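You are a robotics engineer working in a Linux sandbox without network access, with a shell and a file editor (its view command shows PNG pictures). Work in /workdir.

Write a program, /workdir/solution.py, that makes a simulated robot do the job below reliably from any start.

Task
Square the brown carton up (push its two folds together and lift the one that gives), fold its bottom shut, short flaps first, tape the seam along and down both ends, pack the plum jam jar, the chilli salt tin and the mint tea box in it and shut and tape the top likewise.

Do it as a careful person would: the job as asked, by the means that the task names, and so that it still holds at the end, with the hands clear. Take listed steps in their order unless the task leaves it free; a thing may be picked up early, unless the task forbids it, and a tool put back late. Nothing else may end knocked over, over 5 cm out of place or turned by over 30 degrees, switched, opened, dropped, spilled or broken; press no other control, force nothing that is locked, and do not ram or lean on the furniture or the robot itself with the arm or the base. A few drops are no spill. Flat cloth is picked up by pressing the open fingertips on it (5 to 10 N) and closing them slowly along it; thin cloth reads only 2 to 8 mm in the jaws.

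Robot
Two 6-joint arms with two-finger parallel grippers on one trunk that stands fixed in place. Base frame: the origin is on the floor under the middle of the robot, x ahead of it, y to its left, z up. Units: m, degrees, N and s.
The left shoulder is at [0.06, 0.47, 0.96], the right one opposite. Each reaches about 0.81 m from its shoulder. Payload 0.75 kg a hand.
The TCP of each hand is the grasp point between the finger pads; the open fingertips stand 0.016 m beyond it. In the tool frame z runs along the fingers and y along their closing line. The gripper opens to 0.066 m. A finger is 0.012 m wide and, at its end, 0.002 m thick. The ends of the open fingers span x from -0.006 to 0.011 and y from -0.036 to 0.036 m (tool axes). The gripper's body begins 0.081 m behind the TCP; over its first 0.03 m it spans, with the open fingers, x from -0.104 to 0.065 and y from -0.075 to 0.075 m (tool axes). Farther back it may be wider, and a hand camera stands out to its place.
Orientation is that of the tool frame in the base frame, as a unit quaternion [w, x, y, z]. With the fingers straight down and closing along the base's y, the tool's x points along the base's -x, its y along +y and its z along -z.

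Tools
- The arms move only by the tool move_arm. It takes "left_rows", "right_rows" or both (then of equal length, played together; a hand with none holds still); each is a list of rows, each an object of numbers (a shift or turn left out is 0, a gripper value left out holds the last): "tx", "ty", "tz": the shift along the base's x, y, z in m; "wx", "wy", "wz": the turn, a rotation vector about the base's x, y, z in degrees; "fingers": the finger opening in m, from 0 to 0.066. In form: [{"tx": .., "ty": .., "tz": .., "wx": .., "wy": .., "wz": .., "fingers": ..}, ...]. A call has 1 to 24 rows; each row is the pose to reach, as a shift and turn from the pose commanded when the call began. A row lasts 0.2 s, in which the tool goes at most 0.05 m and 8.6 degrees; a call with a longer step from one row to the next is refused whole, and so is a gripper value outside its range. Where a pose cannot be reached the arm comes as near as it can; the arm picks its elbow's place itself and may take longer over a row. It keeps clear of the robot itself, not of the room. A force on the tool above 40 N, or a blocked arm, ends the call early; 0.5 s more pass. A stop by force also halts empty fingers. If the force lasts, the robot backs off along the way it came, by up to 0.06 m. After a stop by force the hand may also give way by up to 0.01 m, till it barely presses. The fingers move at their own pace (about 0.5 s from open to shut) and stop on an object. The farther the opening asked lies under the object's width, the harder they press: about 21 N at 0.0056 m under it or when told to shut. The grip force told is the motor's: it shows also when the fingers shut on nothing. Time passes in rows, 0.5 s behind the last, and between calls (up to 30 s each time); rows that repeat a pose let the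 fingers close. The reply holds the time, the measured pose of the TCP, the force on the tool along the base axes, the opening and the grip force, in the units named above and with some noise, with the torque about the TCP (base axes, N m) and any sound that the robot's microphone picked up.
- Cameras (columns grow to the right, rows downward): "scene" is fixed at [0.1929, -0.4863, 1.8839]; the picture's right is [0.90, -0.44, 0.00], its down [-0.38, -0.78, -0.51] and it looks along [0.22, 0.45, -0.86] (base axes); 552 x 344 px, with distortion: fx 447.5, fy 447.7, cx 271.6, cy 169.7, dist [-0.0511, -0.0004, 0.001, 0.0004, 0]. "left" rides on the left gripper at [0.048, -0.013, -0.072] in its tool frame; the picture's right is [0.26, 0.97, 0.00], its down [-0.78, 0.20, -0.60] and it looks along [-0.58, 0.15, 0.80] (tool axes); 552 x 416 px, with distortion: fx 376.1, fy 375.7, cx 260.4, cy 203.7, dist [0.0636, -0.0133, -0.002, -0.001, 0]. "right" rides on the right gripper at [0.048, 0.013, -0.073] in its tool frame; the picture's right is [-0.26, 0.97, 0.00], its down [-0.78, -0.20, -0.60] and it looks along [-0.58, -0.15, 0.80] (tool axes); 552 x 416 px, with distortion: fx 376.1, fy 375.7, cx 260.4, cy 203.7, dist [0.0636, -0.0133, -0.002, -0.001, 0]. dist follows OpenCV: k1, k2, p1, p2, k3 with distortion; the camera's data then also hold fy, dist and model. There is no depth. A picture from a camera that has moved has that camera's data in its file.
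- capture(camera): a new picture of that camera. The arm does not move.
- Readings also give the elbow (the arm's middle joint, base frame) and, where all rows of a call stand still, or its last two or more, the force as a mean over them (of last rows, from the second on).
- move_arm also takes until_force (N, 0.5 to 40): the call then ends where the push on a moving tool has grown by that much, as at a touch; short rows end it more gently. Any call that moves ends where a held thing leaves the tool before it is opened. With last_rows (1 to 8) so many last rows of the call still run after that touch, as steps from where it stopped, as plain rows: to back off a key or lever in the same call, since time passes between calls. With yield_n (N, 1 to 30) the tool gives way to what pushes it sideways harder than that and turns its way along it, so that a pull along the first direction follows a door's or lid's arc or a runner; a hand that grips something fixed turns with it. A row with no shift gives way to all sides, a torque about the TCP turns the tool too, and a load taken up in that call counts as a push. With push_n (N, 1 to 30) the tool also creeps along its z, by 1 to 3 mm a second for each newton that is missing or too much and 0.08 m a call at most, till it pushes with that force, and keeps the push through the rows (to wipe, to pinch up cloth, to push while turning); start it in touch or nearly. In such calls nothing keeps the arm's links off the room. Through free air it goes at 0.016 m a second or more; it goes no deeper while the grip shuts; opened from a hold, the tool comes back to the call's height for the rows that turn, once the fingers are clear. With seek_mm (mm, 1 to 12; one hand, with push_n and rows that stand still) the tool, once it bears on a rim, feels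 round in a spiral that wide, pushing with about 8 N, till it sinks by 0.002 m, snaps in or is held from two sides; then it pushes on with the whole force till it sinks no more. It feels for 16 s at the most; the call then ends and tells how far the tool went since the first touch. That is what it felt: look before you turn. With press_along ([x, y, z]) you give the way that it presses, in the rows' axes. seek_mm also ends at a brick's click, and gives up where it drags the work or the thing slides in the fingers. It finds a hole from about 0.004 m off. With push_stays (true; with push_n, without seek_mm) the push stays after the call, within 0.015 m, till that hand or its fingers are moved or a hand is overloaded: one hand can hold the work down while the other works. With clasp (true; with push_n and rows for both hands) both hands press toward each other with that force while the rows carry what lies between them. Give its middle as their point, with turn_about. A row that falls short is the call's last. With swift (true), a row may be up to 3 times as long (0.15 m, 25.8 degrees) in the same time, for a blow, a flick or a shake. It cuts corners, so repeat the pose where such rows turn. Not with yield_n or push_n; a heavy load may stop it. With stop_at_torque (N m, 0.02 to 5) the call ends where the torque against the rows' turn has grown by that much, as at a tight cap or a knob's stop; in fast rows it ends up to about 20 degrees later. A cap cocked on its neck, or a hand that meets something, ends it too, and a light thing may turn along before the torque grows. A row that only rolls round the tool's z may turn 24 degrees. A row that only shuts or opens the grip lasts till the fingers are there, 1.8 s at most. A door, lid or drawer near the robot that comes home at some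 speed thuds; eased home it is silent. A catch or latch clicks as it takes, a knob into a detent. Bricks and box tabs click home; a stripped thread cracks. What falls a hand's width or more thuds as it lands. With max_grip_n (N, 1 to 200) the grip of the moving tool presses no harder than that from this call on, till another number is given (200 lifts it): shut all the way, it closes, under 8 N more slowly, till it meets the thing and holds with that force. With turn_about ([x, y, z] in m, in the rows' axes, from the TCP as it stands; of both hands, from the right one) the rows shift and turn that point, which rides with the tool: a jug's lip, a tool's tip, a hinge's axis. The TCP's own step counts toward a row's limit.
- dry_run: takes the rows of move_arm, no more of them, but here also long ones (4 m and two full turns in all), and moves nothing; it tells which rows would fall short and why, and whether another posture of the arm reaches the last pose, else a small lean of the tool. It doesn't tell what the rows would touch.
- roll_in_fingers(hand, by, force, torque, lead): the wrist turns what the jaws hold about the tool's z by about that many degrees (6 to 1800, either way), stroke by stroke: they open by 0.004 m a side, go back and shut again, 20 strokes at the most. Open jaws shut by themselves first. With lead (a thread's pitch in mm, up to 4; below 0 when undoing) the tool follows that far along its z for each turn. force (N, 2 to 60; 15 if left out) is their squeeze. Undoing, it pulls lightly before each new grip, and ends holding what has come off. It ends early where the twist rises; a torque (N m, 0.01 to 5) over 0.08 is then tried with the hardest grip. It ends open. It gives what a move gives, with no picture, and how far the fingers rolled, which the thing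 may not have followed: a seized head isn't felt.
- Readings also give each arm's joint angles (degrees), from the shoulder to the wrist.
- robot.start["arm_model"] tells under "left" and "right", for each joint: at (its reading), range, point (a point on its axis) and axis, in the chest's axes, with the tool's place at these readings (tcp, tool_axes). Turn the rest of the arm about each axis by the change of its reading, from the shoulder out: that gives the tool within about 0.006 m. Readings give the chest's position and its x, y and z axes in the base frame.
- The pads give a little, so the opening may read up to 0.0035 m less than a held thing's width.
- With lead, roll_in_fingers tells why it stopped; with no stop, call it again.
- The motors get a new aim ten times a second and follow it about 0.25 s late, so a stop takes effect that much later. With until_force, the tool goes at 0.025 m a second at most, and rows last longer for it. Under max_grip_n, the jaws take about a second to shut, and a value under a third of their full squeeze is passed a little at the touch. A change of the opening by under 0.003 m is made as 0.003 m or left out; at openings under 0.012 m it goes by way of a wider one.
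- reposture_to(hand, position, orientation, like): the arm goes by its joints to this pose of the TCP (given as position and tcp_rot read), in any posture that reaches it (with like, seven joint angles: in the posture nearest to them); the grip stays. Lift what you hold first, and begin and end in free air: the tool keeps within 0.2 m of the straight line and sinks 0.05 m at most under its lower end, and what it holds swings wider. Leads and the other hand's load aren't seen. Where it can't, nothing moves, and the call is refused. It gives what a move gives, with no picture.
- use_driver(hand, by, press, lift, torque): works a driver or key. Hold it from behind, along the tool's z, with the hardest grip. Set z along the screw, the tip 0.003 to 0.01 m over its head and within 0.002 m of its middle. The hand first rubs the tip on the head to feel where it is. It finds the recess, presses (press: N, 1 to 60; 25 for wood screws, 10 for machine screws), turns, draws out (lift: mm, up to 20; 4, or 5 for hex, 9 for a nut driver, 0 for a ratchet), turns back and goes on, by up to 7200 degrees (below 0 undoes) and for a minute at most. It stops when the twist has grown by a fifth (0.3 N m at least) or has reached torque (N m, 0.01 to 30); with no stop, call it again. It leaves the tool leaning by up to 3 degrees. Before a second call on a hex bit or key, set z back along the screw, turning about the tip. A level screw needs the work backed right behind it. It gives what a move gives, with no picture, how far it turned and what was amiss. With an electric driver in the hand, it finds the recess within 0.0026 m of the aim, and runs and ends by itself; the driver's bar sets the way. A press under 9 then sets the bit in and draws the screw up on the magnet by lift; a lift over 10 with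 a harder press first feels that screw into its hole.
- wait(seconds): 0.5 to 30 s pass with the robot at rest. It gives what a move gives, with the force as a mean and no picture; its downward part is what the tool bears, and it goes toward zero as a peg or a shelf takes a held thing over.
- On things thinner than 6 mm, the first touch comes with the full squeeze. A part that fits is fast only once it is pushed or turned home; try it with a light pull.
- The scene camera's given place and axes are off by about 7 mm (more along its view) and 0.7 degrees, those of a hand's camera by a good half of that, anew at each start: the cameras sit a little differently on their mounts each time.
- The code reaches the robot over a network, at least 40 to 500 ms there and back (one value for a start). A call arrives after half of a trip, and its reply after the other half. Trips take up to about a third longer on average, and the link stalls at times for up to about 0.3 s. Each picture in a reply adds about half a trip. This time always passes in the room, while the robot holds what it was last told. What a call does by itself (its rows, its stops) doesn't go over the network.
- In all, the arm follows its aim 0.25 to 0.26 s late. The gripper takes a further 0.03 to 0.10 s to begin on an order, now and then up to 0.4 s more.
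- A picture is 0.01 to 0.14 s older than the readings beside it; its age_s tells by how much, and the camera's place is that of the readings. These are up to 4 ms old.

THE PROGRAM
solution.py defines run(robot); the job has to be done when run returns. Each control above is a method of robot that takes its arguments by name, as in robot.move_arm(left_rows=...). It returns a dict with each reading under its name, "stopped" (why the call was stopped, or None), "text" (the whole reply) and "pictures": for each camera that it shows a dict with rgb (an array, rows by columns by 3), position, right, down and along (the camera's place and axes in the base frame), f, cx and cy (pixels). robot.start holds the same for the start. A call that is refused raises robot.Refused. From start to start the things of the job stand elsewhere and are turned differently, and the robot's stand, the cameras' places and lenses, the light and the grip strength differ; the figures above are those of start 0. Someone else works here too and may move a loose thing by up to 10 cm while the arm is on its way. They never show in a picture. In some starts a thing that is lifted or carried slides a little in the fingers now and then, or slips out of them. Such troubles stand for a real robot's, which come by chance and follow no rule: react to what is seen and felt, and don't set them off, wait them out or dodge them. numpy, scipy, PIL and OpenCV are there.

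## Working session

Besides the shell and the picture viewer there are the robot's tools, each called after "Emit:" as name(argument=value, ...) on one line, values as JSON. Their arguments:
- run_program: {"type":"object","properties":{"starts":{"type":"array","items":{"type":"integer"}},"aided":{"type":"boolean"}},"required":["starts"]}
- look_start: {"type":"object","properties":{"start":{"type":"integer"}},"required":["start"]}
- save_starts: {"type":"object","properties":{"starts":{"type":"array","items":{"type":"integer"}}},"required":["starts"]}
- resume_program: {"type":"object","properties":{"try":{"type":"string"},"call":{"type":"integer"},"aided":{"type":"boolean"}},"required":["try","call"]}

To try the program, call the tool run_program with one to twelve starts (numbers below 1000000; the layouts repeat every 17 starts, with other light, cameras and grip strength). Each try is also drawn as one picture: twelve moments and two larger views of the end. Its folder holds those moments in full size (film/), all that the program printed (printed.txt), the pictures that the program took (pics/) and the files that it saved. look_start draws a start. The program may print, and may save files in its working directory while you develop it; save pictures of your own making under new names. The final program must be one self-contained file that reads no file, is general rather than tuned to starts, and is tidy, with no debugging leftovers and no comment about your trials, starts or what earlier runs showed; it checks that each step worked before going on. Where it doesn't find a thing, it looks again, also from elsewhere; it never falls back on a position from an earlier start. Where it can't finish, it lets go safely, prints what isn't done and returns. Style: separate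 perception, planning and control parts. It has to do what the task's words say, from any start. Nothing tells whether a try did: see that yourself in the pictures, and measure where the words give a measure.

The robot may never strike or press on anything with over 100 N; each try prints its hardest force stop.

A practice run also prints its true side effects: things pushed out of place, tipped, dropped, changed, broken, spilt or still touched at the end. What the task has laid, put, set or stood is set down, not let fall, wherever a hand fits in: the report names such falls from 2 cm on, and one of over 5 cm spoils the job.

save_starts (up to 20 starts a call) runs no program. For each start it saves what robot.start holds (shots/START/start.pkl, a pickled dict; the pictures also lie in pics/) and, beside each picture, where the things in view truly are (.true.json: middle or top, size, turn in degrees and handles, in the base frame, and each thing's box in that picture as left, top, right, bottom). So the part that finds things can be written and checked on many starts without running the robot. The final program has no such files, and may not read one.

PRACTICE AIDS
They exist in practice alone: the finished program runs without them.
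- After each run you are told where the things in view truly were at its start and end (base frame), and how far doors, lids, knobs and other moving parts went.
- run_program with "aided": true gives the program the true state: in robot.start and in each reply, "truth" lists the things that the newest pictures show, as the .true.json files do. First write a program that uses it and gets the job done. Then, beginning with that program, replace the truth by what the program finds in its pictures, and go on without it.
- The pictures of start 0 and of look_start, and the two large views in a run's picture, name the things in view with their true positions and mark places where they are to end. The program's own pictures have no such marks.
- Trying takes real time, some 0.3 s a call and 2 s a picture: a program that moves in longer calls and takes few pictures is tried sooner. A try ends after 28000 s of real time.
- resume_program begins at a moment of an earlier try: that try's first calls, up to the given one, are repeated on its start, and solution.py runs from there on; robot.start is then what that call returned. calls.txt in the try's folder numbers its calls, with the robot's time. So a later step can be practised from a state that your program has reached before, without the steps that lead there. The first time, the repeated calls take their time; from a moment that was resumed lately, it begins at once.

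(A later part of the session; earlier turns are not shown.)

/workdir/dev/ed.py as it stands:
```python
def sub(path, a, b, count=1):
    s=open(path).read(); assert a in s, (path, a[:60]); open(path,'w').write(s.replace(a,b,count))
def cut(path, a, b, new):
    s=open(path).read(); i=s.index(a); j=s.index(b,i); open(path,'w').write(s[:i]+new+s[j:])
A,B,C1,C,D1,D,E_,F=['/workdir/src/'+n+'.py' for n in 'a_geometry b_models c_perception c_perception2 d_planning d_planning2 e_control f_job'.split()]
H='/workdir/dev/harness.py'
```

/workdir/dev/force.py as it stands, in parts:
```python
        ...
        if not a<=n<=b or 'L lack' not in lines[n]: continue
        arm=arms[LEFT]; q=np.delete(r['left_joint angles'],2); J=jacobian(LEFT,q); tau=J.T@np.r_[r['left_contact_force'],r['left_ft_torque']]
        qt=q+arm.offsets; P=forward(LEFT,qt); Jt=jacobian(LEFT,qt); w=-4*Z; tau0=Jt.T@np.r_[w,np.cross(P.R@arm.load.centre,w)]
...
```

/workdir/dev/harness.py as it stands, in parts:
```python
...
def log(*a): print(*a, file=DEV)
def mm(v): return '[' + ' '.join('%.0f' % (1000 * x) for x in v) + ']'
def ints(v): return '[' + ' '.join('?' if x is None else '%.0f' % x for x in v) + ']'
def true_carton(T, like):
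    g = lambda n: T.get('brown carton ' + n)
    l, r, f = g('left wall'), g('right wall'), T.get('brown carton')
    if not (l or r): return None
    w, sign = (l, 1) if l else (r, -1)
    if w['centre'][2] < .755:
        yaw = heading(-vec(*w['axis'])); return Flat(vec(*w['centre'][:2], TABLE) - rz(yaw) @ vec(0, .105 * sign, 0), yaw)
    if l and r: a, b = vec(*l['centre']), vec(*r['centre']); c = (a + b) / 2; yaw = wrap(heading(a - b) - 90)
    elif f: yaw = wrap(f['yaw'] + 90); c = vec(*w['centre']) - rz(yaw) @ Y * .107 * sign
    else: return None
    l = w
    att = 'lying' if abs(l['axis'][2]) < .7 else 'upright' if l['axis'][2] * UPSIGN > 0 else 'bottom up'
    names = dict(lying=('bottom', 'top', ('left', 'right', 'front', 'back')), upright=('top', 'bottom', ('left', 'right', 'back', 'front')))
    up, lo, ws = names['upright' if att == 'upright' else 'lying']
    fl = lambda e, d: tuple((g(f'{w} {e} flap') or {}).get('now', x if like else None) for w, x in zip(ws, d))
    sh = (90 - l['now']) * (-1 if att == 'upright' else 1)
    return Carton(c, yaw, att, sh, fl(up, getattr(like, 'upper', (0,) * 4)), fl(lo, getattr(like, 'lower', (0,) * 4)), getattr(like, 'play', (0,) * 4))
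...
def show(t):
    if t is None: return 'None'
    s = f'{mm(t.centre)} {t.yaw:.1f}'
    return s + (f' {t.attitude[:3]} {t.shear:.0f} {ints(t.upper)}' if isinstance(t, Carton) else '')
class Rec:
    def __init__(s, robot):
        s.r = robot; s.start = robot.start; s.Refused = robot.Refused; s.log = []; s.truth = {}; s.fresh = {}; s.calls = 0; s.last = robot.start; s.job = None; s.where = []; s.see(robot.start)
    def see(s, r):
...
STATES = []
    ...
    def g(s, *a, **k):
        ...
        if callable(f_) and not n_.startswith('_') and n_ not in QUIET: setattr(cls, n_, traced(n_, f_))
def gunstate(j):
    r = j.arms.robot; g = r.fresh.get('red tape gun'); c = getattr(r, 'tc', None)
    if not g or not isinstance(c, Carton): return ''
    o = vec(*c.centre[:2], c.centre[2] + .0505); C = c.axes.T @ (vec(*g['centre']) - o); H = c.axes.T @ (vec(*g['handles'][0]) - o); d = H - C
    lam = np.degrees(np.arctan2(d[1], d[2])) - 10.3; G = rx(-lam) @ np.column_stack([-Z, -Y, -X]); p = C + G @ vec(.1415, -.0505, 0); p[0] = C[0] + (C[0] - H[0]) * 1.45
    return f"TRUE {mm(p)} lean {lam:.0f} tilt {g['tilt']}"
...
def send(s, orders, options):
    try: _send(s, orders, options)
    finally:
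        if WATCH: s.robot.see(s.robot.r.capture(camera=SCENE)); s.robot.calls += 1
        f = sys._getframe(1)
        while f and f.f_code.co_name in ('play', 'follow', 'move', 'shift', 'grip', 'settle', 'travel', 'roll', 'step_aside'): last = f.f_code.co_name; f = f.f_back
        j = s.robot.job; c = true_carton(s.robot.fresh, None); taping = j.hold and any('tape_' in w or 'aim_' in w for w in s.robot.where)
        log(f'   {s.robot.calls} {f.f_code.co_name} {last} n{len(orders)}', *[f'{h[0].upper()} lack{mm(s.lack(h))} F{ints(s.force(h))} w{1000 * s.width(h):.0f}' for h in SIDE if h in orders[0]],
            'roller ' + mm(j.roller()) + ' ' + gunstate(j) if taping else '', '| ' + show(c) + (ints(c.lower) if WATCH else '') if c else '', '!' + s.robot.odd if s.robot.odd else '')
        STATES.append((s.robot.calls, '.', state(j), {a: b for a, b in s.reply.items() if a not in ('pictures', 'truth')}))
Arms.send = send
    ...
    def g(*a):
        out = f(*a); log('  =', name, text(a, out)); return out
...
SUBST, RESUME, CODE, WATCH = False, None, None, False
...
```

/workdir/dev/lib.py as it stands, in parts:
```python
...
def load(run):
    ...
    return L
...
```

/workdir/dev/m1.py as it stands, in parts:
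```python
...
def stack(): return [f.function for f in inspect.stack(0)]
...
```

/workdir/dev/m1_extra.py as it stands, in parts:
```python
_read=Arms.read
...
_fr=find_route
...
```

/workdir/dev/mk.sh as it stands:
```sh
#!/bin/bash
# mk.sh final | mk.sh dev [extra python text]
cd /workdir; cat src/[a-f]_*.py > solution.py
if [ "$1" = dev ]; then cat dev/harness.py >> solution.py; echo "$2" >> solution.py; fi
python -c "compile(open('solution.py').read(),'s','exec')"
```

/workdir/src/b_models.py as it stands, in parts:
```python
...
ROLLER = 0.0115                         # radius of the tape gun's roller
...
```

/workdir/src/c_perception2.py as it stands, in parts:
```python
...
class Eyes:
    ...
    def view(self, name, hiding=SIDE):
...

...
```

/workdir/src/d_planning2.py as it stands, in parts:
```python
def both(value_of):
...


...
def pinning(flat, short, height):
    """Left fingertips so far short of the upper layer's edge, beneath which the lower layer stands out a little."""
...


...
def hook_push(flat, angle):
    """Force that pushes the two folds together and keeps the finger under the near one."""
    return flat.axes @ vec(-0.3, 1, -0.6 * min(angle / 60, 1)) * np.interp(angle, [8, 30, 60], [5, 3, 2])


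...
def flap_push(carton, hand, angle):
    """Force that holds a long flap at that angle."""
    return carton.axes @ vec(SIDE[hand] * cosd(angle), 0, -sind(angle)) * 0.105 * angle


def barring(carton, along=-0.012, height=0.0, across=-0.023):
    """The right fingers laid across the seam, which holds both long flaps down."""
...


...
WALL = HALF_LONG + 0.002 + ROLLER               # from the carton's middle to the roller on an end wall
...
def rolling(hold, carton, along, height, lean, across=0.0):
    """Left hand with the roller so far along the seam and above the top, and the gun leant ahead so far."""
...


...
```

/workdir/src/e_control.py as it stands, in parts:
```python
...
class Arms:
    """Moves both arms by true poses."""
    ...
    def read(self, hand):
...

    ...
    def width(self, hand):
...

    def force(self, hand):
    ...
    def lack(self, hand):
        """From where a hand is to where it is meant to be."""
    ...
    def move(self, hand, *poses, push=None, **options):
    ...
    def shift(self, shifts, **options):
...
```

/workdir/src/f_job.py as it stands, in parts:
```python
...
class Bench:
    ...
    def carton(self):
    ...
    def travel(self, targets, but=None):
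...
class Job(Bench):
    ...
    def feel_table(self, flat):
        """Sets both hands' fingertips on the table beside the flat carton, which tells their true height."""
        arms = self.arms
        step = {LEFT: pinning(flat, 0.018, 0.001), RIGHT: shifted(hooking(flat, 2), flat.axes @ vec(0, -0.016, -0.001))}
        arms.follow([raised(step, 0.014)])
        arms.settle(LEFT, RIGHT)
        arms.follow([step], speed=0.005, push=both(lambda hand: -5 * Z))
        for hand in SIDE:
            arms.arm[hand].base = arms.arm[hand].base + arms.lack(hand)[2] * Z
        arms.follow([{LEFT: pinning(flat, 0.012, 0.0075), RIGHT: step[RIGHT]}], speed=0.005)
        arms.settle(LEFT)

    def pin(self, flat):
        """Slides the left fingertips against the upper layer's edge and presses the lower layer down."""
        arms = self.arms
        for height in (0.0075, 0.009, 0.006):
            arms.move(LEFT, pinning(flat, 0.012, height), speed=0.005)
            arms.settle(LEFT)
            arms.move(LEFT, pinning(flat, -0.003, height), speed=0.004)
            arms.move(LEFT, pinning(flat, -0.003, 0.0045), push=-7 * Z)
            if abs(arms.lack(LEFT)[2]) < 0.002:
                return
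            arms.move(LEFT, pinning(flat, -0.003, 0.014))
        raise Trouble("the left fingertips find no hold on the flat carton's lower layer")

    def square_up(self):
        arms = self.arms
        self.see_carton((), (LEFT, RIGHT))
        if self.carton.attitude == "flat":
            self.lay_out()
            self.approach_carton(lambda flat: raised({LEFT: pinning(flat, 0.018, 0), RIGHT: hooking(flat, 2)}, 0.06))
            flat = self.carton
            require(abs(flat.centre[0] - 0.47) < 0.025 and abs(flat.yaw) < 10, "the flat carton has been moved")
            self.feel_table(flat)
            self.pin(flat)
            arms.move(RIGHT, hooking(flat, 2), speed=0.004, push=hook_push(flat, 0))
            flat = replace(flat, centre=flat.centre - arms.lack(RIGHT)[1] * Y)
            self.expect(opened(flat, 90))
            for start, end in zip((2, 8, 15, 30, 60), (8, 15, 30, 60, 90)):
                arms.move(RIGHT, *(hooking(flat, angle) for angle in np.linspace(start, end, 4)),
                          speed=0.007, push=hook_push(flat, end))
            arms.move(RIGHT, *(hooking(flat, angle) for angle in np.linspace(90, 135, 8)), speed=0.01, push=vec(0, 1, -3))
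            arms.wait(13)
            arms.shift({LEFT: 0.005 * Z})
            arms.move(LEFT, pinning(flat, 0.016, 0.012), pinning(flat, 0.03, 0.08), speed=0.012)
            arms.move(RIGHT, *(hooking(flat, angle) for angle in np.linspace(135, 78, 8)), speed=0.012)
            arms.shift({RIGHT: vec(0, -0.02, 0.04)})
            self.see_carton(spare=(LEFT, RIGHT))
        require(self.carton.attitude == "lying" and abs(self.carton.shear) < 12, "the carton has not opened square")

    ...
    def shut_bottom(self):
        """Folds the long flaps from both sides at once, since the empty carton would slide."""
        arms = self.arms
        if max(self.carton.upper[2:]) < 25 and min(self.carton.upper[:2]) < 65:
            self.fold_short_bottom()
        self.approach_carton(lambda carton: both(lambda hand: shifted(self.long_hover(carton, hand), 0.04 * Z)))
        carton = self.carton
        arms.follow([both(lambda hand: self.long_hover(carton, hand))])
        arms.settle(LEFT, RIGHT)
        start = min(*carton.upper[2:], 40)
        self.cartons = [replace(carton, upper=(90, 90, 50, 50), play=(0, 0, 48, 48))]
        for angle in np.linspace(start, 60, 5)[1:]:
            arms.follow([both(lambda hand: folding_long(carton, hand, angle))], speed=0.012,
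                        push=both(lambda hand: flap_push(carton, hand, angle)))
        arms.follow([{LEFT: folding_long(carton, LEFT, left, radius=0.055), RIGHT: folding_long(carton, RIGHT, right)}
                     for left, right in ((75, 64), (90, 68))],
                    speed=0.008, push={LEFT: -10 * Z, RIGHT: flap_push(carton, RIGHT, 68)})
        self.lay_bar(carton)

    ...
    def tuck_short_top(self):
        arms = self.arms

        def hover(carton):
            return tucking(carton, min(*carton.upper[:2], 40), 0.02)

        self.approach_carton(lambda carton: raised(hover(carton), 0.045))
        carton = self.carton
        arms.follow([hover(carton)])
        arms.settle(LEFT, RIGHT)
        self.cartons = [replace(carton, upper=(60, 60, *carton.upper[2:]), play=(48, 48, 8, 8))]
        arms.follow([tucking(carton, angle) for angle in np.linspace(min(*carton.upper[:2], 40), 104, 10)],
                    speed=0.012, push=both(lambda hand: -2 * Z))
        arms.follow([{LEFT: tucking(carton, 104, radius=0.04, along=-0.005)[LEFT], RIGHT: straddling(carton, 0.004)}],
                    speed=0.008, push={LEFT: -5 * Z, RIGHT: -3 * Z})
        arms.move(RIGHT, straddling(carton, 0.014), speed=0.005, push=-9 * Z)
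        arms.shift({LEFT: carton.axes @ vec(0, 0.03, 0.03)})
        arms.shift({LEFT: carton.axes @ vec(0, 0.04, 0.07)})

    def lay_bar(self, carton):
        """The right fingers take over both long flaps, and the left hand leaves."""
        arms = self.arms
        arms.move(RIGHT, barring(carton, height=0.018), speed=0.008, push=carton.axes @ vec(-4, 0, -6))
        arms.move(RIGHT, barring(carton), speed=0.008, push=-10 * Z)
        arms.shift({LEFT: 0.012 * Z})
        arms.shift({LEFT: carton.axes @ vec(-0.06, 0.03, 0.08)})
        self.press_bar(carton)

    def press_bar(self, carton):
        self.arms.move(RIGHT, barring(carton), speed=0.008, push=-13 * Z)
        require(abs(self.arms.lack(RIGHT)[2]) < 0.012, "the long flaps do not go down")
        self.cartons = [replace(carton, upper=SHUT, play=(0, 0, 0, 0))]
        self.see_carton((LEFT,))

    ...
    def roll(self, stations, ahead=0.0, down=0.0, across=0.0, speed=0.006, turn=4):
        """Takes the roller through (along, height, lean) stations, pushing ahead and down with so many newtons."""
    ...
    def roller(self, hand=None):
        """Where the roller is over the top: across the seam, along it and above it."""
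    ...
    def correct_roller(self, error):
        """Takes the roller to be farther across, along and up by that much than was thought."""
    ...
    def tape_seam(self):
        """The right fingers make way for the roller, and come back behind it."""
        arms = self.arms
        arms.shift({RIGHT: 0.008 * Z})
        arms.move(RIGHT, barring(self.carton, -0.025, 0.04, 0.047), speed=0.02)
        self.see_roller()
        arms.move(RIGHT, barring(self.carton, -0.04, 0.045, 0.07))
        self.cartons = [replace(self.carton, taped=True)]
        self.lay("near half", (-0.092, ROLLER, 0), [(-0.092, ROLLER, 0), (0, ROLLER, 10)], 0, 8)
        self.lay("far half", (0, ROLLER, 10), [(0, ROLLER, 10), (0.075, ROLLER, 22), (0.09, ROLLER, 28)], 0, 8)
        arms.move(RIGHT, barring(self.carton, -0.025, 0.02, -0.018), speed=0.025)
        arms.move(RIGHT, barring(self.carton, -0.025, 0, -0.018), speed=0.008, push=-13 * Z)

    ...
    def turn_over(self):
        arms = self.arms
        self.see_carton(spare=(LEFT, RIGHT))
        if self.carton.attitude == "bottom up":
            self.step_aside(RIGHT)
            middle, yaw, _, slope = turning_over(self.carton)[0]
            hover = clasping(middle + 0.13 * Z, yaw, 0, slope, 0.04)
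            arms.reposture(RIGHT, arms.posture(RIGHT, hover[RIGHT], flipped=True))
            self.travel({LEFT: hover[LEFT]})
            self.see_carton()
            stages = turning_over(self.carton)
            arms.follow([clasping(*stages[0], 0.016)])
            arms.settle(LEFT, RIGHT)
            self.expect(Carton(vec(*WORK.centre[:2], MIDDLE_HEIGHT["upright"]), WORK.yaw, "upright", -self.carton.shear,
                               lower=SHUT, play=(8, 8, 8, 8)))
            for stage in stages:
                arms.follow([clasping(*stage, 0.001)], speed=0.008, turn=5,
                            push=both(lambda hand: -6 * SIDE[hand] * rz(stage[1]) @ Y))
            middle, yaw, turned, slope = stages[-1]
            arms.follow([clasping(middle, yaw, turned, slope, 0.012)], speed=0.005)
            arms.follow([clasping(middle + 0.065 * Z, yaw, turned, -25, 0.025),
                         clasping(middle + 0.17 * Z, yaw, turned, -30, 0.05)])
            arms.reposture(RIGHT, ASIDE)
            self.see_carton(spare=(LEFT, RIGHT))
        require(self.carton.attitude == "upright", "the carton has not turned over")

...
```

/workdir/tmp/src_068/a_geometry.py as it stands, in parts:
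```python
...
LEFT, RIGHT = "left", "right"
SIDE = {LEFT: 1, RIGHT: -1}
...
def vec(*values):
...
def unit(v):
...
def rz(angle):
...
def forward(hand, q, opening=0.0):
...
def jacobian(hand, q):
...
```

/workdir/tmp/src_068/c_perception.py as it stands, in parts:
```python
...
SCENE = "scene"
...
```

```bash
cd /workdir; cp dev/m1_extra.py tmp/m1_extra.bak; cat >> dev/m1_extra.py <<'EOF'
if os.environ.get('K'):
    _play=Arms.play; KN=vec(100,250,250,58,120,28); KO=vec(100, 265, 227, 25, 50, 12)
    def play(s,rows,push=None,**o):
        _play(s,rows,push,**o)
        for h,p in (push or {}).items():
            a=s.arm[h]; R=forward(h,a.goal).R; J=jacobian(h,a.goal); Jc=J[:3]+np.cross(J[3:].T,R@a.load.contact).T; u=unit(p+1e-9)
            Co,Cn=Jc/KO@Jc.T,Jc/KN@Jc.T; st=[f for f in stack() if hasattr(Job,f)][0]
            print(st,h,'push %.1f'%np.linalg.norm(p),'real %.1f'%(u@Co@p/(u@Cn@u)),'old mm',np.round(Co@p*1000),'new mm',np.round(Cn@p*1000),'stuck',np.round(np.linalg.solve(Cn,Co@p),1))
    Arms.play=play
EOF
K=1 python dev/m1.py 9 | uniq | cut -c1-150 | awk '!s[$1 $2 $4]++ || $1=="turn_over" && NR%6==0'
```

```text
lay_out left push 4.0 real 3.9 old mm [-2.  3. -5.] new mm [-2.  3. -5.] stuck [-0.3  0.5 -3.6]
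lay_out right push 4.0 real 3.9 old mm [-2. -3. -5.] new mm [-2. -3. -5.] stuck [-0.3 -0.5 -3.6]
feel_table left push 5.0 real 6.0 old mm [-3.  3. -7.] new mm [-2.  3. -6.] stuck [-0.5 -0.1 -5.9]
feel_table right push 5.0 real 5.1 old mm [-4. -3. -6.] new mm [-3. -3. -6.] stuck [-0.5 -0.7 -4.4]
pin left push 7.0 real 8.3 old mm [ -5.   5. -10.] new mm [-3.  5. -8.] stuck [-0.7 -0.1 -8.1]
square_up right push 5.2 real 6.1 old mm [-7. 13.  2.] new mm [-7. 11.  2.] stuck [-1.3  6.1 -0.1]
square_up right push 4.6 real 5.4 old mm [-7. 11.  1.] new mm [-7.  9.  1.] stuck [-1.1  5.4 -0.7]
square_up right push 3.3 real 3.9 old mm [-6.  8.  0.] new mm [-5.  6. -0.] stuck [-0.8  3.8 -0.9]
square_up right push 2.4 real 2.7 old mm [-5.  5. -1.] new mm [-4.  4. -1.] stuck [-0.6  2.4 -1.1]
square_up right push 3.2 real 3.3 old mm [-3. -1. -7.] new mm [-3. -0. -7.] stuck [-0.7 -0.2 -2.7]
shut_bottom left push 1.6 real 2.3 old mm [ 2. -0.  1.] new mm [1. 0. 0.] stuck [ 1.7 -1.7 -0.5]
shut_bottom right push 1.6 real 1.7 old mm [-5.  4.  0.] new mm [-5.  4. -0.] stuck [-1.5  0.9 -0.1]
shut_bottom left push 3.1 real 3.7 old mm [ 3.  0. -1.] new mm [ 2.  1. -1.] stuck [ 2.8 -2.6 -1.7]
shut_bottom right push 3.1 real 3.2 old mm [-9.  6. -2.] new mm [-8.  6. -2.] stuck [-2.6  1.3 -1.2]
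shut_bottom left push 4.7 real 4.7 old mm [ 2.  2. -4.] new mm [ 2.  2. -4.] stuck [ 2.9 -2.4 -3.3]
shut_bottom right push 4.7 real 4.7 old mm [-10.   6.  -6.] new mm [-10.   6.  -6.] stuck [-3.2  1.2 -3.3]
shut_bottom left push 6.3 real 6.2 old mm [ 1.  3. -8.] new mm [ 1.  3. -8.] stuck [ 1.8 -1.  -5.1]
shut_bottom right push 6.3 real 6.8 old mm [ -9.   3. -13.] new mm [ -9.   5. -11.] stuck [-3.1  0.5 -6.2]
shut_bottom left push 10.0 real 10.9 old mm [ -7.   8. -20.] new mm [ -5.   6. -19.] stuck [-3.9  5.  -8.3]
shut_bottom right push 7.1 real 8.2 old mm [ -7.  -0. -16.] new mm [ -8.   2. -13.] stuck [-2.7 -0.1 -7.7]
lay_bar right push 7.2 real 7.9 old mm [-12.   2. -15.] new mm [-12.   4. -12.] stuck [-3.9  0.5 -6.9]
lay_bar right push 10.0 real 13.5 old mm [ -0.  -9. -28.] new mm [ -1.  -5. -21.] stuck [ -0.5  -2.5 -12.8]
press_bar right push 13.0 real 17.5 old mm [ -0. -12. -37.] new mm [ -2.  -7. -27.] stuck [ -0.6  -3.3 -16.7]
roll left push 0.0 real 0.0 old mm [0. 0. 0.] new mm [0. 0. 0.] stuck [0. 0. 0.]
roll left push 5.0 real 5.8 old mm [ -9.   3. -11.] new mm [-4.  2. -9.] stuck [-1.5  1.2 -4.8]
roll left push 0.5 real 0.6 old mm [ 1. -0.  1.] new mm [ 0. -0.  1.] stuck [ 0.1 -0.1  0.5]
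roll left push 5.3 real 8.7 old mm [43. 28.  5.] new mm [27. 17.  1.] stuck [4.1 8.8 3.1]
roll left push 2.8 real 4.5 old mm [19. 10.  6.] new mm [12.  5.  5.] stuck [2.1 2.9 2.7]
roll left push 1.0 real 1.1 old mm [ 2. -1.  3.] new mm [ 1. -0.  2.] stuck [ 0.3 -0.3  1. ]
roll left push 8.0 real 9.0 old mm [-14.   4. -19.] new mm [ -6.   3. -17.] stuck [-2.2  2.  -7.8]
roll left push 3.0 real 3.4 old mm [-5.  1. -7.] new mm [-2.  1. -6.] stuck [-0.8  0.7 -2.9]
tape_seam right push 13.0 real 17.7 old mm [ -0. -12. -35.] new mm [ -2.  -7. -26.] stuck [ -0.6  -3.2 -16.8]
roll left push 7.5 real 11.2 old mm [  5.  23. -27.] new mm [  0.  11. -18.] stuck [-0.5  3.3 -9.2]
roll left push 4.0 real 6.5 old mm [  3.  13. -17.] new mm [  0.   6. -10.] stuck [-0.1  1.6 -5.6]
roll left push 6.5 real 8.5 old mm [-24. -23.  16.] new mm [-18. -18.   6.] stuck [-7.  -3.5  4.1]
roll left push 3.6 real 4.6 old mm [-15. -13.   5.] new mm [-11. -10.   1.] stuck [-4.  -1.9  1.1]
turn_over left push 6.0 real 6.5 old mm [-13. -15.   4.] new mm [-13. -14.   1.] stuck [-4.2 -4.8  1.4]
turn_over right push 6.0 real 7.6 old mm [3. 4. 5.] new mm [3. 3. 4.] stuck [ 5.1  6.4 -0.6]
turn_over right push 6.0 real 7.5 old mm [-0.  5.  5.] new mm [0. 4. 4.] stuck [ 3.7  7.3 -0.6]
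turn_over right push 6.0 real 7.7 old mm [-0.  5.  5.] new mm [0. 4. 4.] stuck [ 3.8  7.4 -0.7]
turn_over right push 6.0 real 7.2 old mm [0. 5. 5.] new mm [0. 4. 4.] stuck [ 3.6  6.9 -0.6]
turn_over right push 6.0 real 7.4 old mm [4. 4. 6.] new mm [3. 3. 5.] stuck [ 4.9  6.1 -0.4]
    left start [44. 31. 64. -1. 75.  4.] [0.449 0.099 0.966] other 50 []
    left end [56. 17. 87.  0. 58. 15.] [0.342 0.056 0.969] other 4 []
tuck_short_top left push 2.0 real 2.4 old mm [-0.  2. -4.] new mm [-1.  1. -4.] stuck [ 0.1  0.3 -2.4]
tuck_short_top right push 2.0 real 2.0 old mm [-1. -2. -3.] new mm [-1. -1. -3.] stuck [-0.3 -0.4 -1.8]
tuck_short_top left push 5.0 real 6.2 old mm [ -1.   5. -10.] new mm [-2.  3. -8.] stuck [ 0.2  0.7 -6. ]
tuck_short_top right push 3.0 real 3.0 old mm [-1. -2. -6.] new mm [-1. -2. -6.] stuck [-0.4 -0.7 -2.6]
tuck_short_top right push 9.0 real 8.9 old mm [ -4.  -7. -17.] new mm [ -4.  -6. -17.] stuck [-1.3 -2.  -7.9]
shut_top left push 2.0 real 2.2 old mm [-2.  2. -4.] new mm [-1.  1. -3.] stuck [-0.7  0.9 -1.6]
shut_top left push 7.0 real 7.5 old mm [ -6.   6. -13.] new mm [ -5.   5. -12.] stuck [-2.4  2.9 -5.5]
shut_top right push 0.1 real 0.1 old mm [ 0. -0. -0.] new mm [ 0. -0. -0.] stuck [ 0.1 -0.1 -0. ]
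shut_top right push 2.3 real 2.4 old mm [-7.  5. -0.] new mm [-7.  5. -1.] stuck [-2.1  1.1 -0.4]
shut_top right push 4.7 real 4.7 old mm [-11.   5.  -6.] new mm [-11.   6.  -6.] stuck [-3.2  1.2 -3.2]
shut_top right push 7.1 real 8.1 old mm [ -9.  -1. -15.] new mm [ -9.   1. -13.] stuck [-2.5  0.2 -7.6]
9 t [4, 62, 89, 221, 259, 292, 312, 333, 353, 500, 504] calls 261 cpu 16 {'feel_table:deckl': 5, 'square_up:deckl': 6, 'take_gun/t:cartonr': -2, 'take
```

```bash
cd /workdir; cat > tmp/e.py <<'EOF'
exec(open('/workdir/dev/ed.py').read())
sub(E_,"vec(100, 265, 227, 25, 50, 12)  ","vec(100, 250, 250, 58, 120, 28)")
sub(F,"push=both(lambda hand: -5 * Z))\n        for hand in SIDE:","push=both(lambda hand: -5.5 * Z))\n        for hand in SIDE:")
sub(F,"pinning(flat, -0.003, 0.0045), push=-7 * Z","pinning(flat, -0.003, 0.0045), push=-8.3 * Z")
sub(D1 if 'hook_push' in open(D1).read() else D,"[5, 3, 2])","[5.9, 3.5, 2.3])")
sub(F,"push={LEFT: -10 * Z, RIGHT: flap_push(carton, RIGHT, 68)}","push={LEFT: -11 * Z, RIGHT: flap_push(carton, RIGHT, 68)}")
sub(F,"push=carton.axes @ vec(-4, 0, -6))","push=carton.axes @ vec(-4, 0, -7))")
sub(F,"speed=0.008, push=-10 * Z)","speed=0.008, push=-13 * Z)")
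sub(F,"self.arms.move(RIGHT, barring(carton), speed=0.008, push=-13 * Z)","self.arms.move(RIGHT, barring(carton), speed=0.008, push=-17 * Z)")
sub(F,"-0.018), speed=0.008, push=-13 * Z)","-0.018), speed=0.008, push=-17 * Z)")
sub(F,"-6 * SIDE[hand] * rz(stage[1])","-7 * SIDE[hand] * rz(stage[1])")
sub(F,"push={LEFT: -5 * Z, RIGHT: -3 * Z}","push={LEFT: -6 * Z, RIGHT: -3 * Z}")
sub(D if 'flap_push' in open(D).read() else D1,"* 0.105 * angle","* 0.11 * angle")
# harness
sub(H,"def gunstate(j):","def true_roller(j):")
sub(H,"""return ''
    o = vec""","""return None
    o = vec""")
sub(H,"""    return f"TRUE {mm(p)} lean {lam:.0f} tilt {g['tilt']}\"""","""    return p, lam, g['tilt']
def gunstate(j):
    t = true_roller(j); r = j.arms.reply; tau = jacobian(LEFT, j.arms.read(LEFT)).T @ np.r_[r['left_contact_force'], r['left_ft_torque']]
    return (f"TRUE {mm(t[0])} lean {t[1]:.0f} tilt {t[2]}" if t else '') + f' t6 {tau[5]:.2f} push{ints(j.arms.arm[LEFT].push @ j.carton.axes)}'""")
sub(H,"any('tape_' in w or 'aim_' in w for w in s.robot.where)","not any('_gun' in w for w in s.robot.where)")
sub(H,"f'{h[0].upper()} lack{mm(s.lack(h))} F{ints(s.force(h))} w{1000 * s.width(h):.0f}'","f'{h[0].upper()} lack{mm(s.lack(h))} ' + (f'w{1000 * s.width(h):.1f}' if taping else f'F{ints(s.force(h))} w{1000 * s.width(h):.0f}')")
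sub(H,"'| ' + show(c) + (ints(c.lower) if WATCH else '') if c else ''","'| ' + show(c) if c and show(c) != s.robot.shown else ''")
sub(H,"        STATES.append((s.robot.calls, '.'","        s.robot.shown = show(c) if c else s.robot.shown\n        STATES.append((s.robot.calls, '.'")
sub(H,"s.job = None; s.where = [];","s.job = None; s.where = []; s.shown = '';")
EOF
python tmp/e.py; cat > tmp/x.py <<'EOF'
RESUME=('070_start9',167); SUBST=True
def CODE(j):
    def fix(mask=(1,1,1)):
        t=true_roller(j)
        if t: j.correct_roller((t[0]-j.roller())*mask)
    def ripped():
        h=j.arms.heard; j.arms.heard=''; return 'rip' in h
    j.roll([(-0.135,-0.038,0)]); fix(); j.roll([(-0.126,-0.038,0)]); fix(); ripped()
    log('force ramp wall')
    for f in (1,2,3,4,5,6,7):
        j.roll([(-WALL,-0.038,0)],f)
        if ripped(): break
    log('lateral wall')
    for n in (.022,.018,.015,.012,.009,.006,.003,0):
        j.roll([(-0.124,-0.02,0)],0,0,n); fix((1,0,0)); j.roll([(-WALL,-0.02,0),(-WALL,-0.008,0)],f+2,0,n)
        if ripped(): break
    j.roll([(-0.123,-0.008,0)]); j.roll([(-0.12,0.025,0)]); j.roll([(-0.096,0.022,0)]); fix(); j.roll([(-0.096,0.013,0)]); ripped()
    log('force ramp top')
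    for f in (1,2,3,4,5,6,7,9):
        j.roll([(-0.096,ROLLER,0)],0,f)
        if ripped(): break
    j.roll([(-0.09,ROLLER,0)],0,8)
    j.arms.shift({RIGHT: 0.008 * Z})
    j.arms.move(RIGHT, barring(j.carton, -0.025, 0.04, 0.047), speed=0.02); j.eyes.view(RIGHT)
    j.arms.move(RIGHT, barring(j.carton, -0.04, 0.045, 0.07))
    for a,side in ((-0.072,-1),(-0.048,1)):
        log('lateral top')
        for n in (.022,.018,.015,.012,.009,.006,0):
            j.roll([(a-.003,.016,0)],0,0,n*side); fix((1,0,0)); j.roll([(a-.003,ROLLER,0),(a+.003,ROLLER,0)],0,7,n*side)
            if ripped(): break
    log('force ramp top')
    j.roll([(-0.024,.016,0)]); fix((1,0,0))
    for f in (1,2,3,4,5,6,7,9):
        j.roll([(-0.024,ROLLER,0)],0,f)
        if ripped(): break
    log('skip'); j.roll([(-0.024,.02,0),(0.048,.02,20)]); fix((1,0,0)); j.roll([(0.048,ROLLER,20)],0,7)
    j.roll([(0.048,.06,20)],speed=.02); j.eyes.view(RIGHT); j.eyes.view(SCENE)
EOF
dev/mk.sh dev "$(cat tmp/x.py)"
```

```text
(no output)
```

Emit:
resume_program(try="070_start9", call=167, aided=true)

```text
start 9: the program ran to its end; ended at 334 s after 1 calls; force stops 0; side effects: carton front bottom is still touched; carton back bottom is still touched; picture: runs/072_start9/film.png
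truly, at the start (base frame, m): brown carton middle [0.415, 0.07, 0.742], turned -90.0 degrees; plum jam jar middle [0.583, -0.303, 0.775], turned 97.0 degrees; brown carton inside top [0.372, 0.07, 0.818], turned -90.0 degrees; chilli salt tin middle [0.494, -0.313, 0.77], turned 97.0 degrees; mint tea box middle [0.404, -0.324, 0.777], turned 97.0 degrees; brown carton left bottom flap middle [0.332, 0.1, 0.748], turned to 0.0 degrees (shut 90.0, open 0.0); brown carton front bottom flap middle [0.328, 0.07, 0.742], turned to 0.0 degrees (shut 90.0, open 0.0); brown carton left wall middle [0.415, 0.1, 0.748], turned to 2.0 degrees (shut 90.0, open 0.0); pantry tray middle [0.494, -0.313, 0.746], turned 97.0 degrees; brown carton right wall middle [0.414, -0.11, 0.744], turned to 2.0 degrees (shut 90.0, open 0.0); brown carton left top flap middle [0.497, 0.1, 0.748], turned to 0.0 degrees (shut 90.0, open 0.0); brown carton front top flap middle [0.501, 0.07, 0.742], turned to 0.0 degrees (shut 90.0, open 0.0); brown carton back wall middle [0.414, -0.08, 0.751], turned to 178.0 degrees (shut 90.0, open 0.0); brown carton back bottom flap middle [0.328, -0.08, 0.751], turned to 0.0 degrees (shut 90.0, open 0.0); brown carton back top flap middle [0.501, -0.08, 0.751], turned to 0.0 degrees (shut 90.0, open 0.0); red tape gun middle [0.456, 0.35, 0.769], turned 0.0 degrees
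truly, at the end (base frame, m): brown carton middle [0.327, 0.068, 0.864], turned -130.0 degrees; plum jam jar middle [0.583, -0.303, 0.775], turned 97.0 degrees; brown carton inside top [0.386, 0.019, 0.906], turned -130.0 degrees; chilli salt tin middle [0.494, -0.313, 0.77], turned 97.0 degrees; mint tea box middle [0.404, -0.324, 0.777], turned 97.0 degrees; brown carton front bottom flap middle [0.356, 0.044, 0.916], turned to 84.8 degrees (shut 90.0, open 0.0); brown carton back bottom flap middle [0.412, -0.01, 0.917], turned to 82.7 degrees (shut 90.0, open 0.0); brown carton right bottom flap middle [0.341, -0.037, 0.906], turned to 93.1 degrees (shut 90.0, open 0.0); brown carton left bottom flap middle [0.427, 0.07, 0.906], turned to 93.1 degrees (shut 90.0, open 0.0); brown carton back wall middle [0.441, -0.034, 0.864], turned to 92.1 degrees (shut 90.0, open 0.0); brown carton left wall middle [0.453, 0.099, 0.864], turned to 87.9 degrees (shut 90.0, open 0.0); brown carton right wall middle [0.316, -0.065, 0.864], turned to 87.9 degrees (shut 90.0, open 0.0); brown carton left top flap middle [0.453, 0.099, 0.782], turned to 0.0 degrees (shut 90.0, open 0.0); brown carton back top flap middle [0.44, -0.033, 0.778], turned to 3.0 degrees (shut 90.0, open 0.0); brown carton right top flap middle [0.316, -0.065, 0.782], turned to -0.0 degrees (shut 90.0, open 0.0); red tape gun middle [0.298, 0.366, 0.767], turned 68.0 degrees
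truly, parts that move: brown carton left bottom flap turns from 90 (shut) to 0 (open) degrees: 0 at the start, 0 to 155.5 on the way, 93.1 at the end; brown carton front bottom flap turns from 90 (shut) to 0 (open) degrees: 0 at the start, 0 to 90.5 on the way, 84.8 at the end; brown carton left wall turns from 90 (shut) to 0 (open) degrees: 2 at the start, 2 to 89.7 on the way, 87.9 at the end; brown carton right wall turns from 90 (shut) to 0 (open) degrees: 2 at the start, 2 to 89.7 on the way, 87.9 at the end; brown carton left top flap turns from 90 (shut) to 0 (open) degrees: 0 at the start, 0 to 0 on the way, 0 at the end; brown carton front top flap turns from 90 (shut) to 0 (open) degrees: 0 at the start, 0 to 5.4 on the way, -0 at the end; brown carton back wall turns from 90 (shut) to 0 (open) degrees: 178 at the start, 90.3 to 178 on the way, 92.1 at the end; brown carton back bottom flap turns from 90 (shut) to 0 (open) degrees: 0 at the start, 0 to 87.4 on the way, 82.7 at the end
EXC run/CODE/roll/require Trouble('the tape gun has left the hand')
```

```bash
cd /workdir; cut -c1-200 runs/072_start9/dev.txt | sed -e 's/CODE roll n[0-9]* L //'
```

```text
   168 lack[-62 -258 239] w0.0 roller [15 179 -209]  t6 -0.01 push[0 0 0] | [384 17 864] -39.9 bot 2 [93 93 85 83] 
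Trouble('the tape gun has left the hand')
```

```bash
cd /workdir; ls runs/072_start9; sed -n '112,120p;150,170p' runs/070_start9/calls.txt | cut -c1-150; echo; sed -n '112,120p;150,170p' runs/072_start9/calls.txt | cut -c1-150; cat runs/072_start9/printed.txt
```

```text
calls.txt
dev.txt
film
film.png
log.pkl
printed.txt
solution.py
states.pkl
112 239.1 s move_arm
113 239.5 s capture
114 240.2 s capture
115 240.8 s capture
116 241.5 s capture
117 242.2 s capture
118 242.9 s capture
119 247.8 s move_arm
120 248.2 s capture
150 299.6 s capture
151 305.8 s move_arm
152 307.2 s move_arm
153 307.7 s capture
154 308.3 s capture
155 310.4 s move_arm
156 312.2 s move_arm
157 313.5 s move_arm
158 316.4 s move_arm
159 318.6 s move_arm
160 324.1 s move_arm
161 327.3 s move_arm
162 328.8 s move_arm
163 330.3 s move_arm
164 331.7 s move_arm
165 332.1 s capture
166 334.0 s move_arm
167 336.4 s move_arm
168 337.8 s move_arm
169 339.3 s move_arm
170 341.6 s move_arm

112 239.1 s move_arm
113 239.5 s capture
114 240.2 s capture
115 240.8 s capture
116 241.5 s capture
117 242.2 s capture
118 242.9 s capture
119 247.8 s move_arm
120 248.2 s capture
150 299.6 s capture
151 305.8 s move_arm
152 307.2 s move_arm
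153 307.7 s capture
154 308.3 s capture
155 310.4 s move_arm
156 312.2 s move_arm
157 313.5 s move_arm
158 316.4 s move_arm
159 318.6 s move_arm
160 320.5 s move_arm
161 323.9 s move_arm
162 325.4 s move_arm
163 326.9 s move_arm
164 328.3 s move_arm
165 328.7 s capture
166 330.6 s move_arm
167 332.9 s move_arm
168 334.1 s move_arm
EXC run/CODE/roll/require Trouble('the tape gun has left the hand')
```

View /workdir/runs/072_start9/film.png

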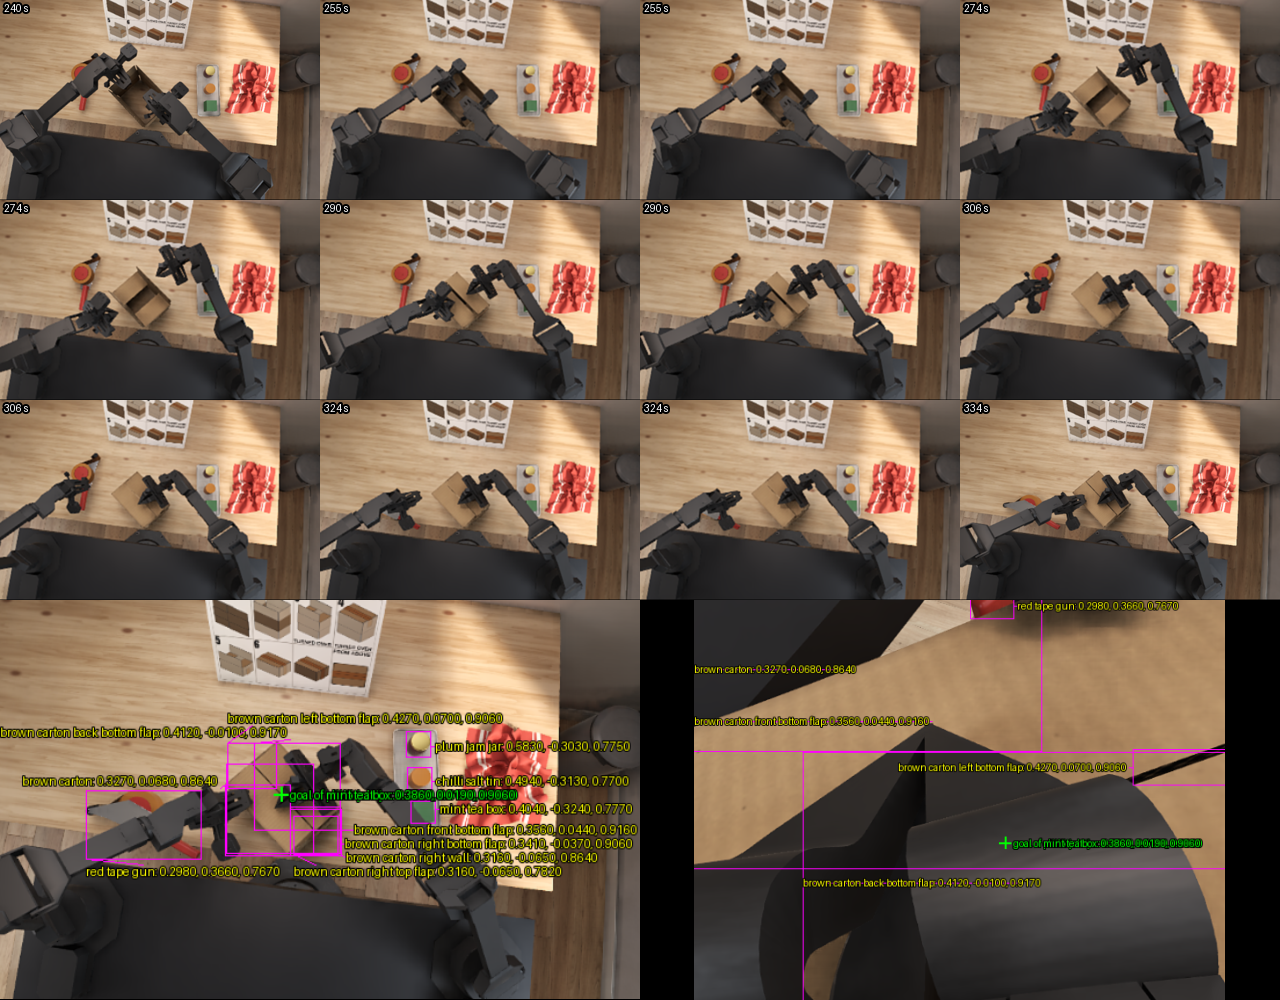

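```bash
cd /workdir; python - <<'EOF'
s=open('tmp/x.py').read()
s=s.replace("167)","159)").replace("    j.roll([(-0.135,-0.038,0)]); fix();","    j.travel({LEFT: rolling(j.hold, j.carton, -0.15, 0.04, 0)}); j.roll([(-0.135,-0.038,0)],speed=.02); fix();")
open('tmp/x.py','w').write(s)
EOF
dev/mk.sh dev "$(cat tmp/x.py)"
```

```text
(no output)
```

Emit:
resume_program(try="070_start9", call=159, aided=true)

```text
start 9: the program ran to its end; ended at 409 s after 53 calls; force stops 0; side effects: tape gun is still touched; picture: runs/073_start9/film.png
truly, at the start (base frame, m): brown carton middle [0.415, 0.07, 0.742], turned -90.0 degrees; plum jam jar middle [0.583, -0.303, 0.775], turned 97.0 degrees; brown carton inside top [0.372, 0.07, 0.818], turned -90.0 degrees; chilli salt tin middle [0.494, -0.313, 0.77], turned 97.0 degrees; mint tea box middle [0.404, -0.324, 0.777], turned 97.0 degrees; brown carton left bottom flap middle [0.332, 0.1, 0.748], turned to 0.0 degrees (shut 90.0, open 0.0); brown carton front bottom flap middle [0.328, 0.07, 0.742], turned to 0.0 degrees (shut 90.0, open 0.0); brown carton left wall middle [0.415, 0.1, 0.748], turned to 2.0 degrees (shut 90.0, open 0.0); pantry tray middle [0.494, -0.313, 0.746], turned 97.0 degrees; brown carton right wall middle [0.414, -0.11, 0.744], turned to 2.0 degrees (shut 90.0, open 0.0); brown carton left top flap middle [0.497, 0.1, 0.748], turned to 0.0 degrees (shut 90.0, open 0.0); brown carton front top flap middle [0.501, 0.07, 0.742], turned to 0.0 degrees (shut 90.0, open 0.0); brown carton back wall middle [0.414, -0.08, 0.751], turned to 178.0 degrees (shut 90.0, open 0.0); brown carton back bottom flap middle [0.328, -0.08, 0.751], turned to 0.0 degrees (shut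 90.0, open 0.0); brown carton back top flap middle [0.501, -0.08, 0.751], turned to 0.0 degrees (shut 90.0, open 0.0); red tape gun middle [0.456, 0.35, 0.769], turned 0.0 degrees
truly, at the end (base frame, m): brown carton middle [0.332, 0.034, 0.864], turned -119.0 degrees; plum jam jar middle [0.583, -0.303, 0.775], turned 97.0 degrees; brown carton inside top [0.399, -0.003, 0.906], turned -119.0 degrees; chilli salt tin middle [0.494, -0.313, 0.77], turned 97.0 degrees; mint tea box middle [0.404, -0.324, 0.777], turned 97.0 degrees; brown carton back bottom flap middle [0.431, -0.028, 0.924], turned to 72.2 degrees (shut 90.0, open 0.0); brown carton right bottom flap middle [0.366, -0.067, 0.904], turned to 96.3 degrees (shut 90.0, open 0.0); red tape gun middle [0.392, -0.129, 1.083], turned 146.0 degrees; brown carton front bottom flap middle [0.362, 0.017, 0.928], turned to 65.2 degrees (shut 90.0, open 0.0); brown carton back wall middle [0.463, -0.046, 0.864], turned to 92.6 degrees (shut 90.0, open 0.0); brown carton right wall middle [0.346, -0.1, 0.864], turned to 87.4 degrees (shut 90.0, open 0.0); brown carton left bottom flap middle [0.429, 0.055, 0.904], turned to 96.1 degrees (shut 90.0, open 0.0); brown carton left wall middle [0.449, 0.088, 0.864], turned to 87.4 degrees (shut 90.0, open 0.0); brown carton back top flap middle [0.462, -0.045, 0.778], turned to 2.0 degrees (shut 90.0, open 0.0); brown carton left top flap middle [0.449, 0.088, 0.782], turned to 0.0 degrees (shut 90.0, open 0.0); pantry tray middle [0.494, -0.313, 0.746], turned 97.0 degrees
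truly, parts that move: brown carton left bottom flap turns from 90 (shut) to 0 (open) degrees: 0 at the start, 0 to 155.5 on the way, 96.1 at the end; brown carton front bottom flap turns from 90 (shut) to 0 (open) degrees: 0 at the start, 0 to 90.5 on the way, 65.2 at the end; brown carton left wall turns from 90 (shut) to 0 (open) degrees: 2 at the start, 2 to 89.7 on the way, 87.4 at the end; brown carton right wall turns from 90 (shut) to 0 (open) degrees: 2 at the start, 2 to 89.7 on the way, 87.4 at the end; brown carton left top flap turns from 90 (shut) to 0 (open) degrees: 0 at the start, 0 to 0 on the way, 0 at the end; brown carton front top flap turns from 90 (shut) to 0 (open) degrees: 0 at the start, -0.4 to 5.4 on the way, 0.9 at the end; brown carton back wall turns from 90 (shut) to 0 (open) degrees: 178 at the start, 90.3 to 178 on the way, 92.6 at the end; brown carton back bottom flap turns from 90 (shut) to 0 (open) degrees: 0 at the start, 0 to 89.4 on the way, 72.2 at the end
EXC run/CODE/roll/move/follow/sample_motion/reachable OutOfReach('the left arm cannot reach [ 0.485 -0.157  1.11 ]')
```

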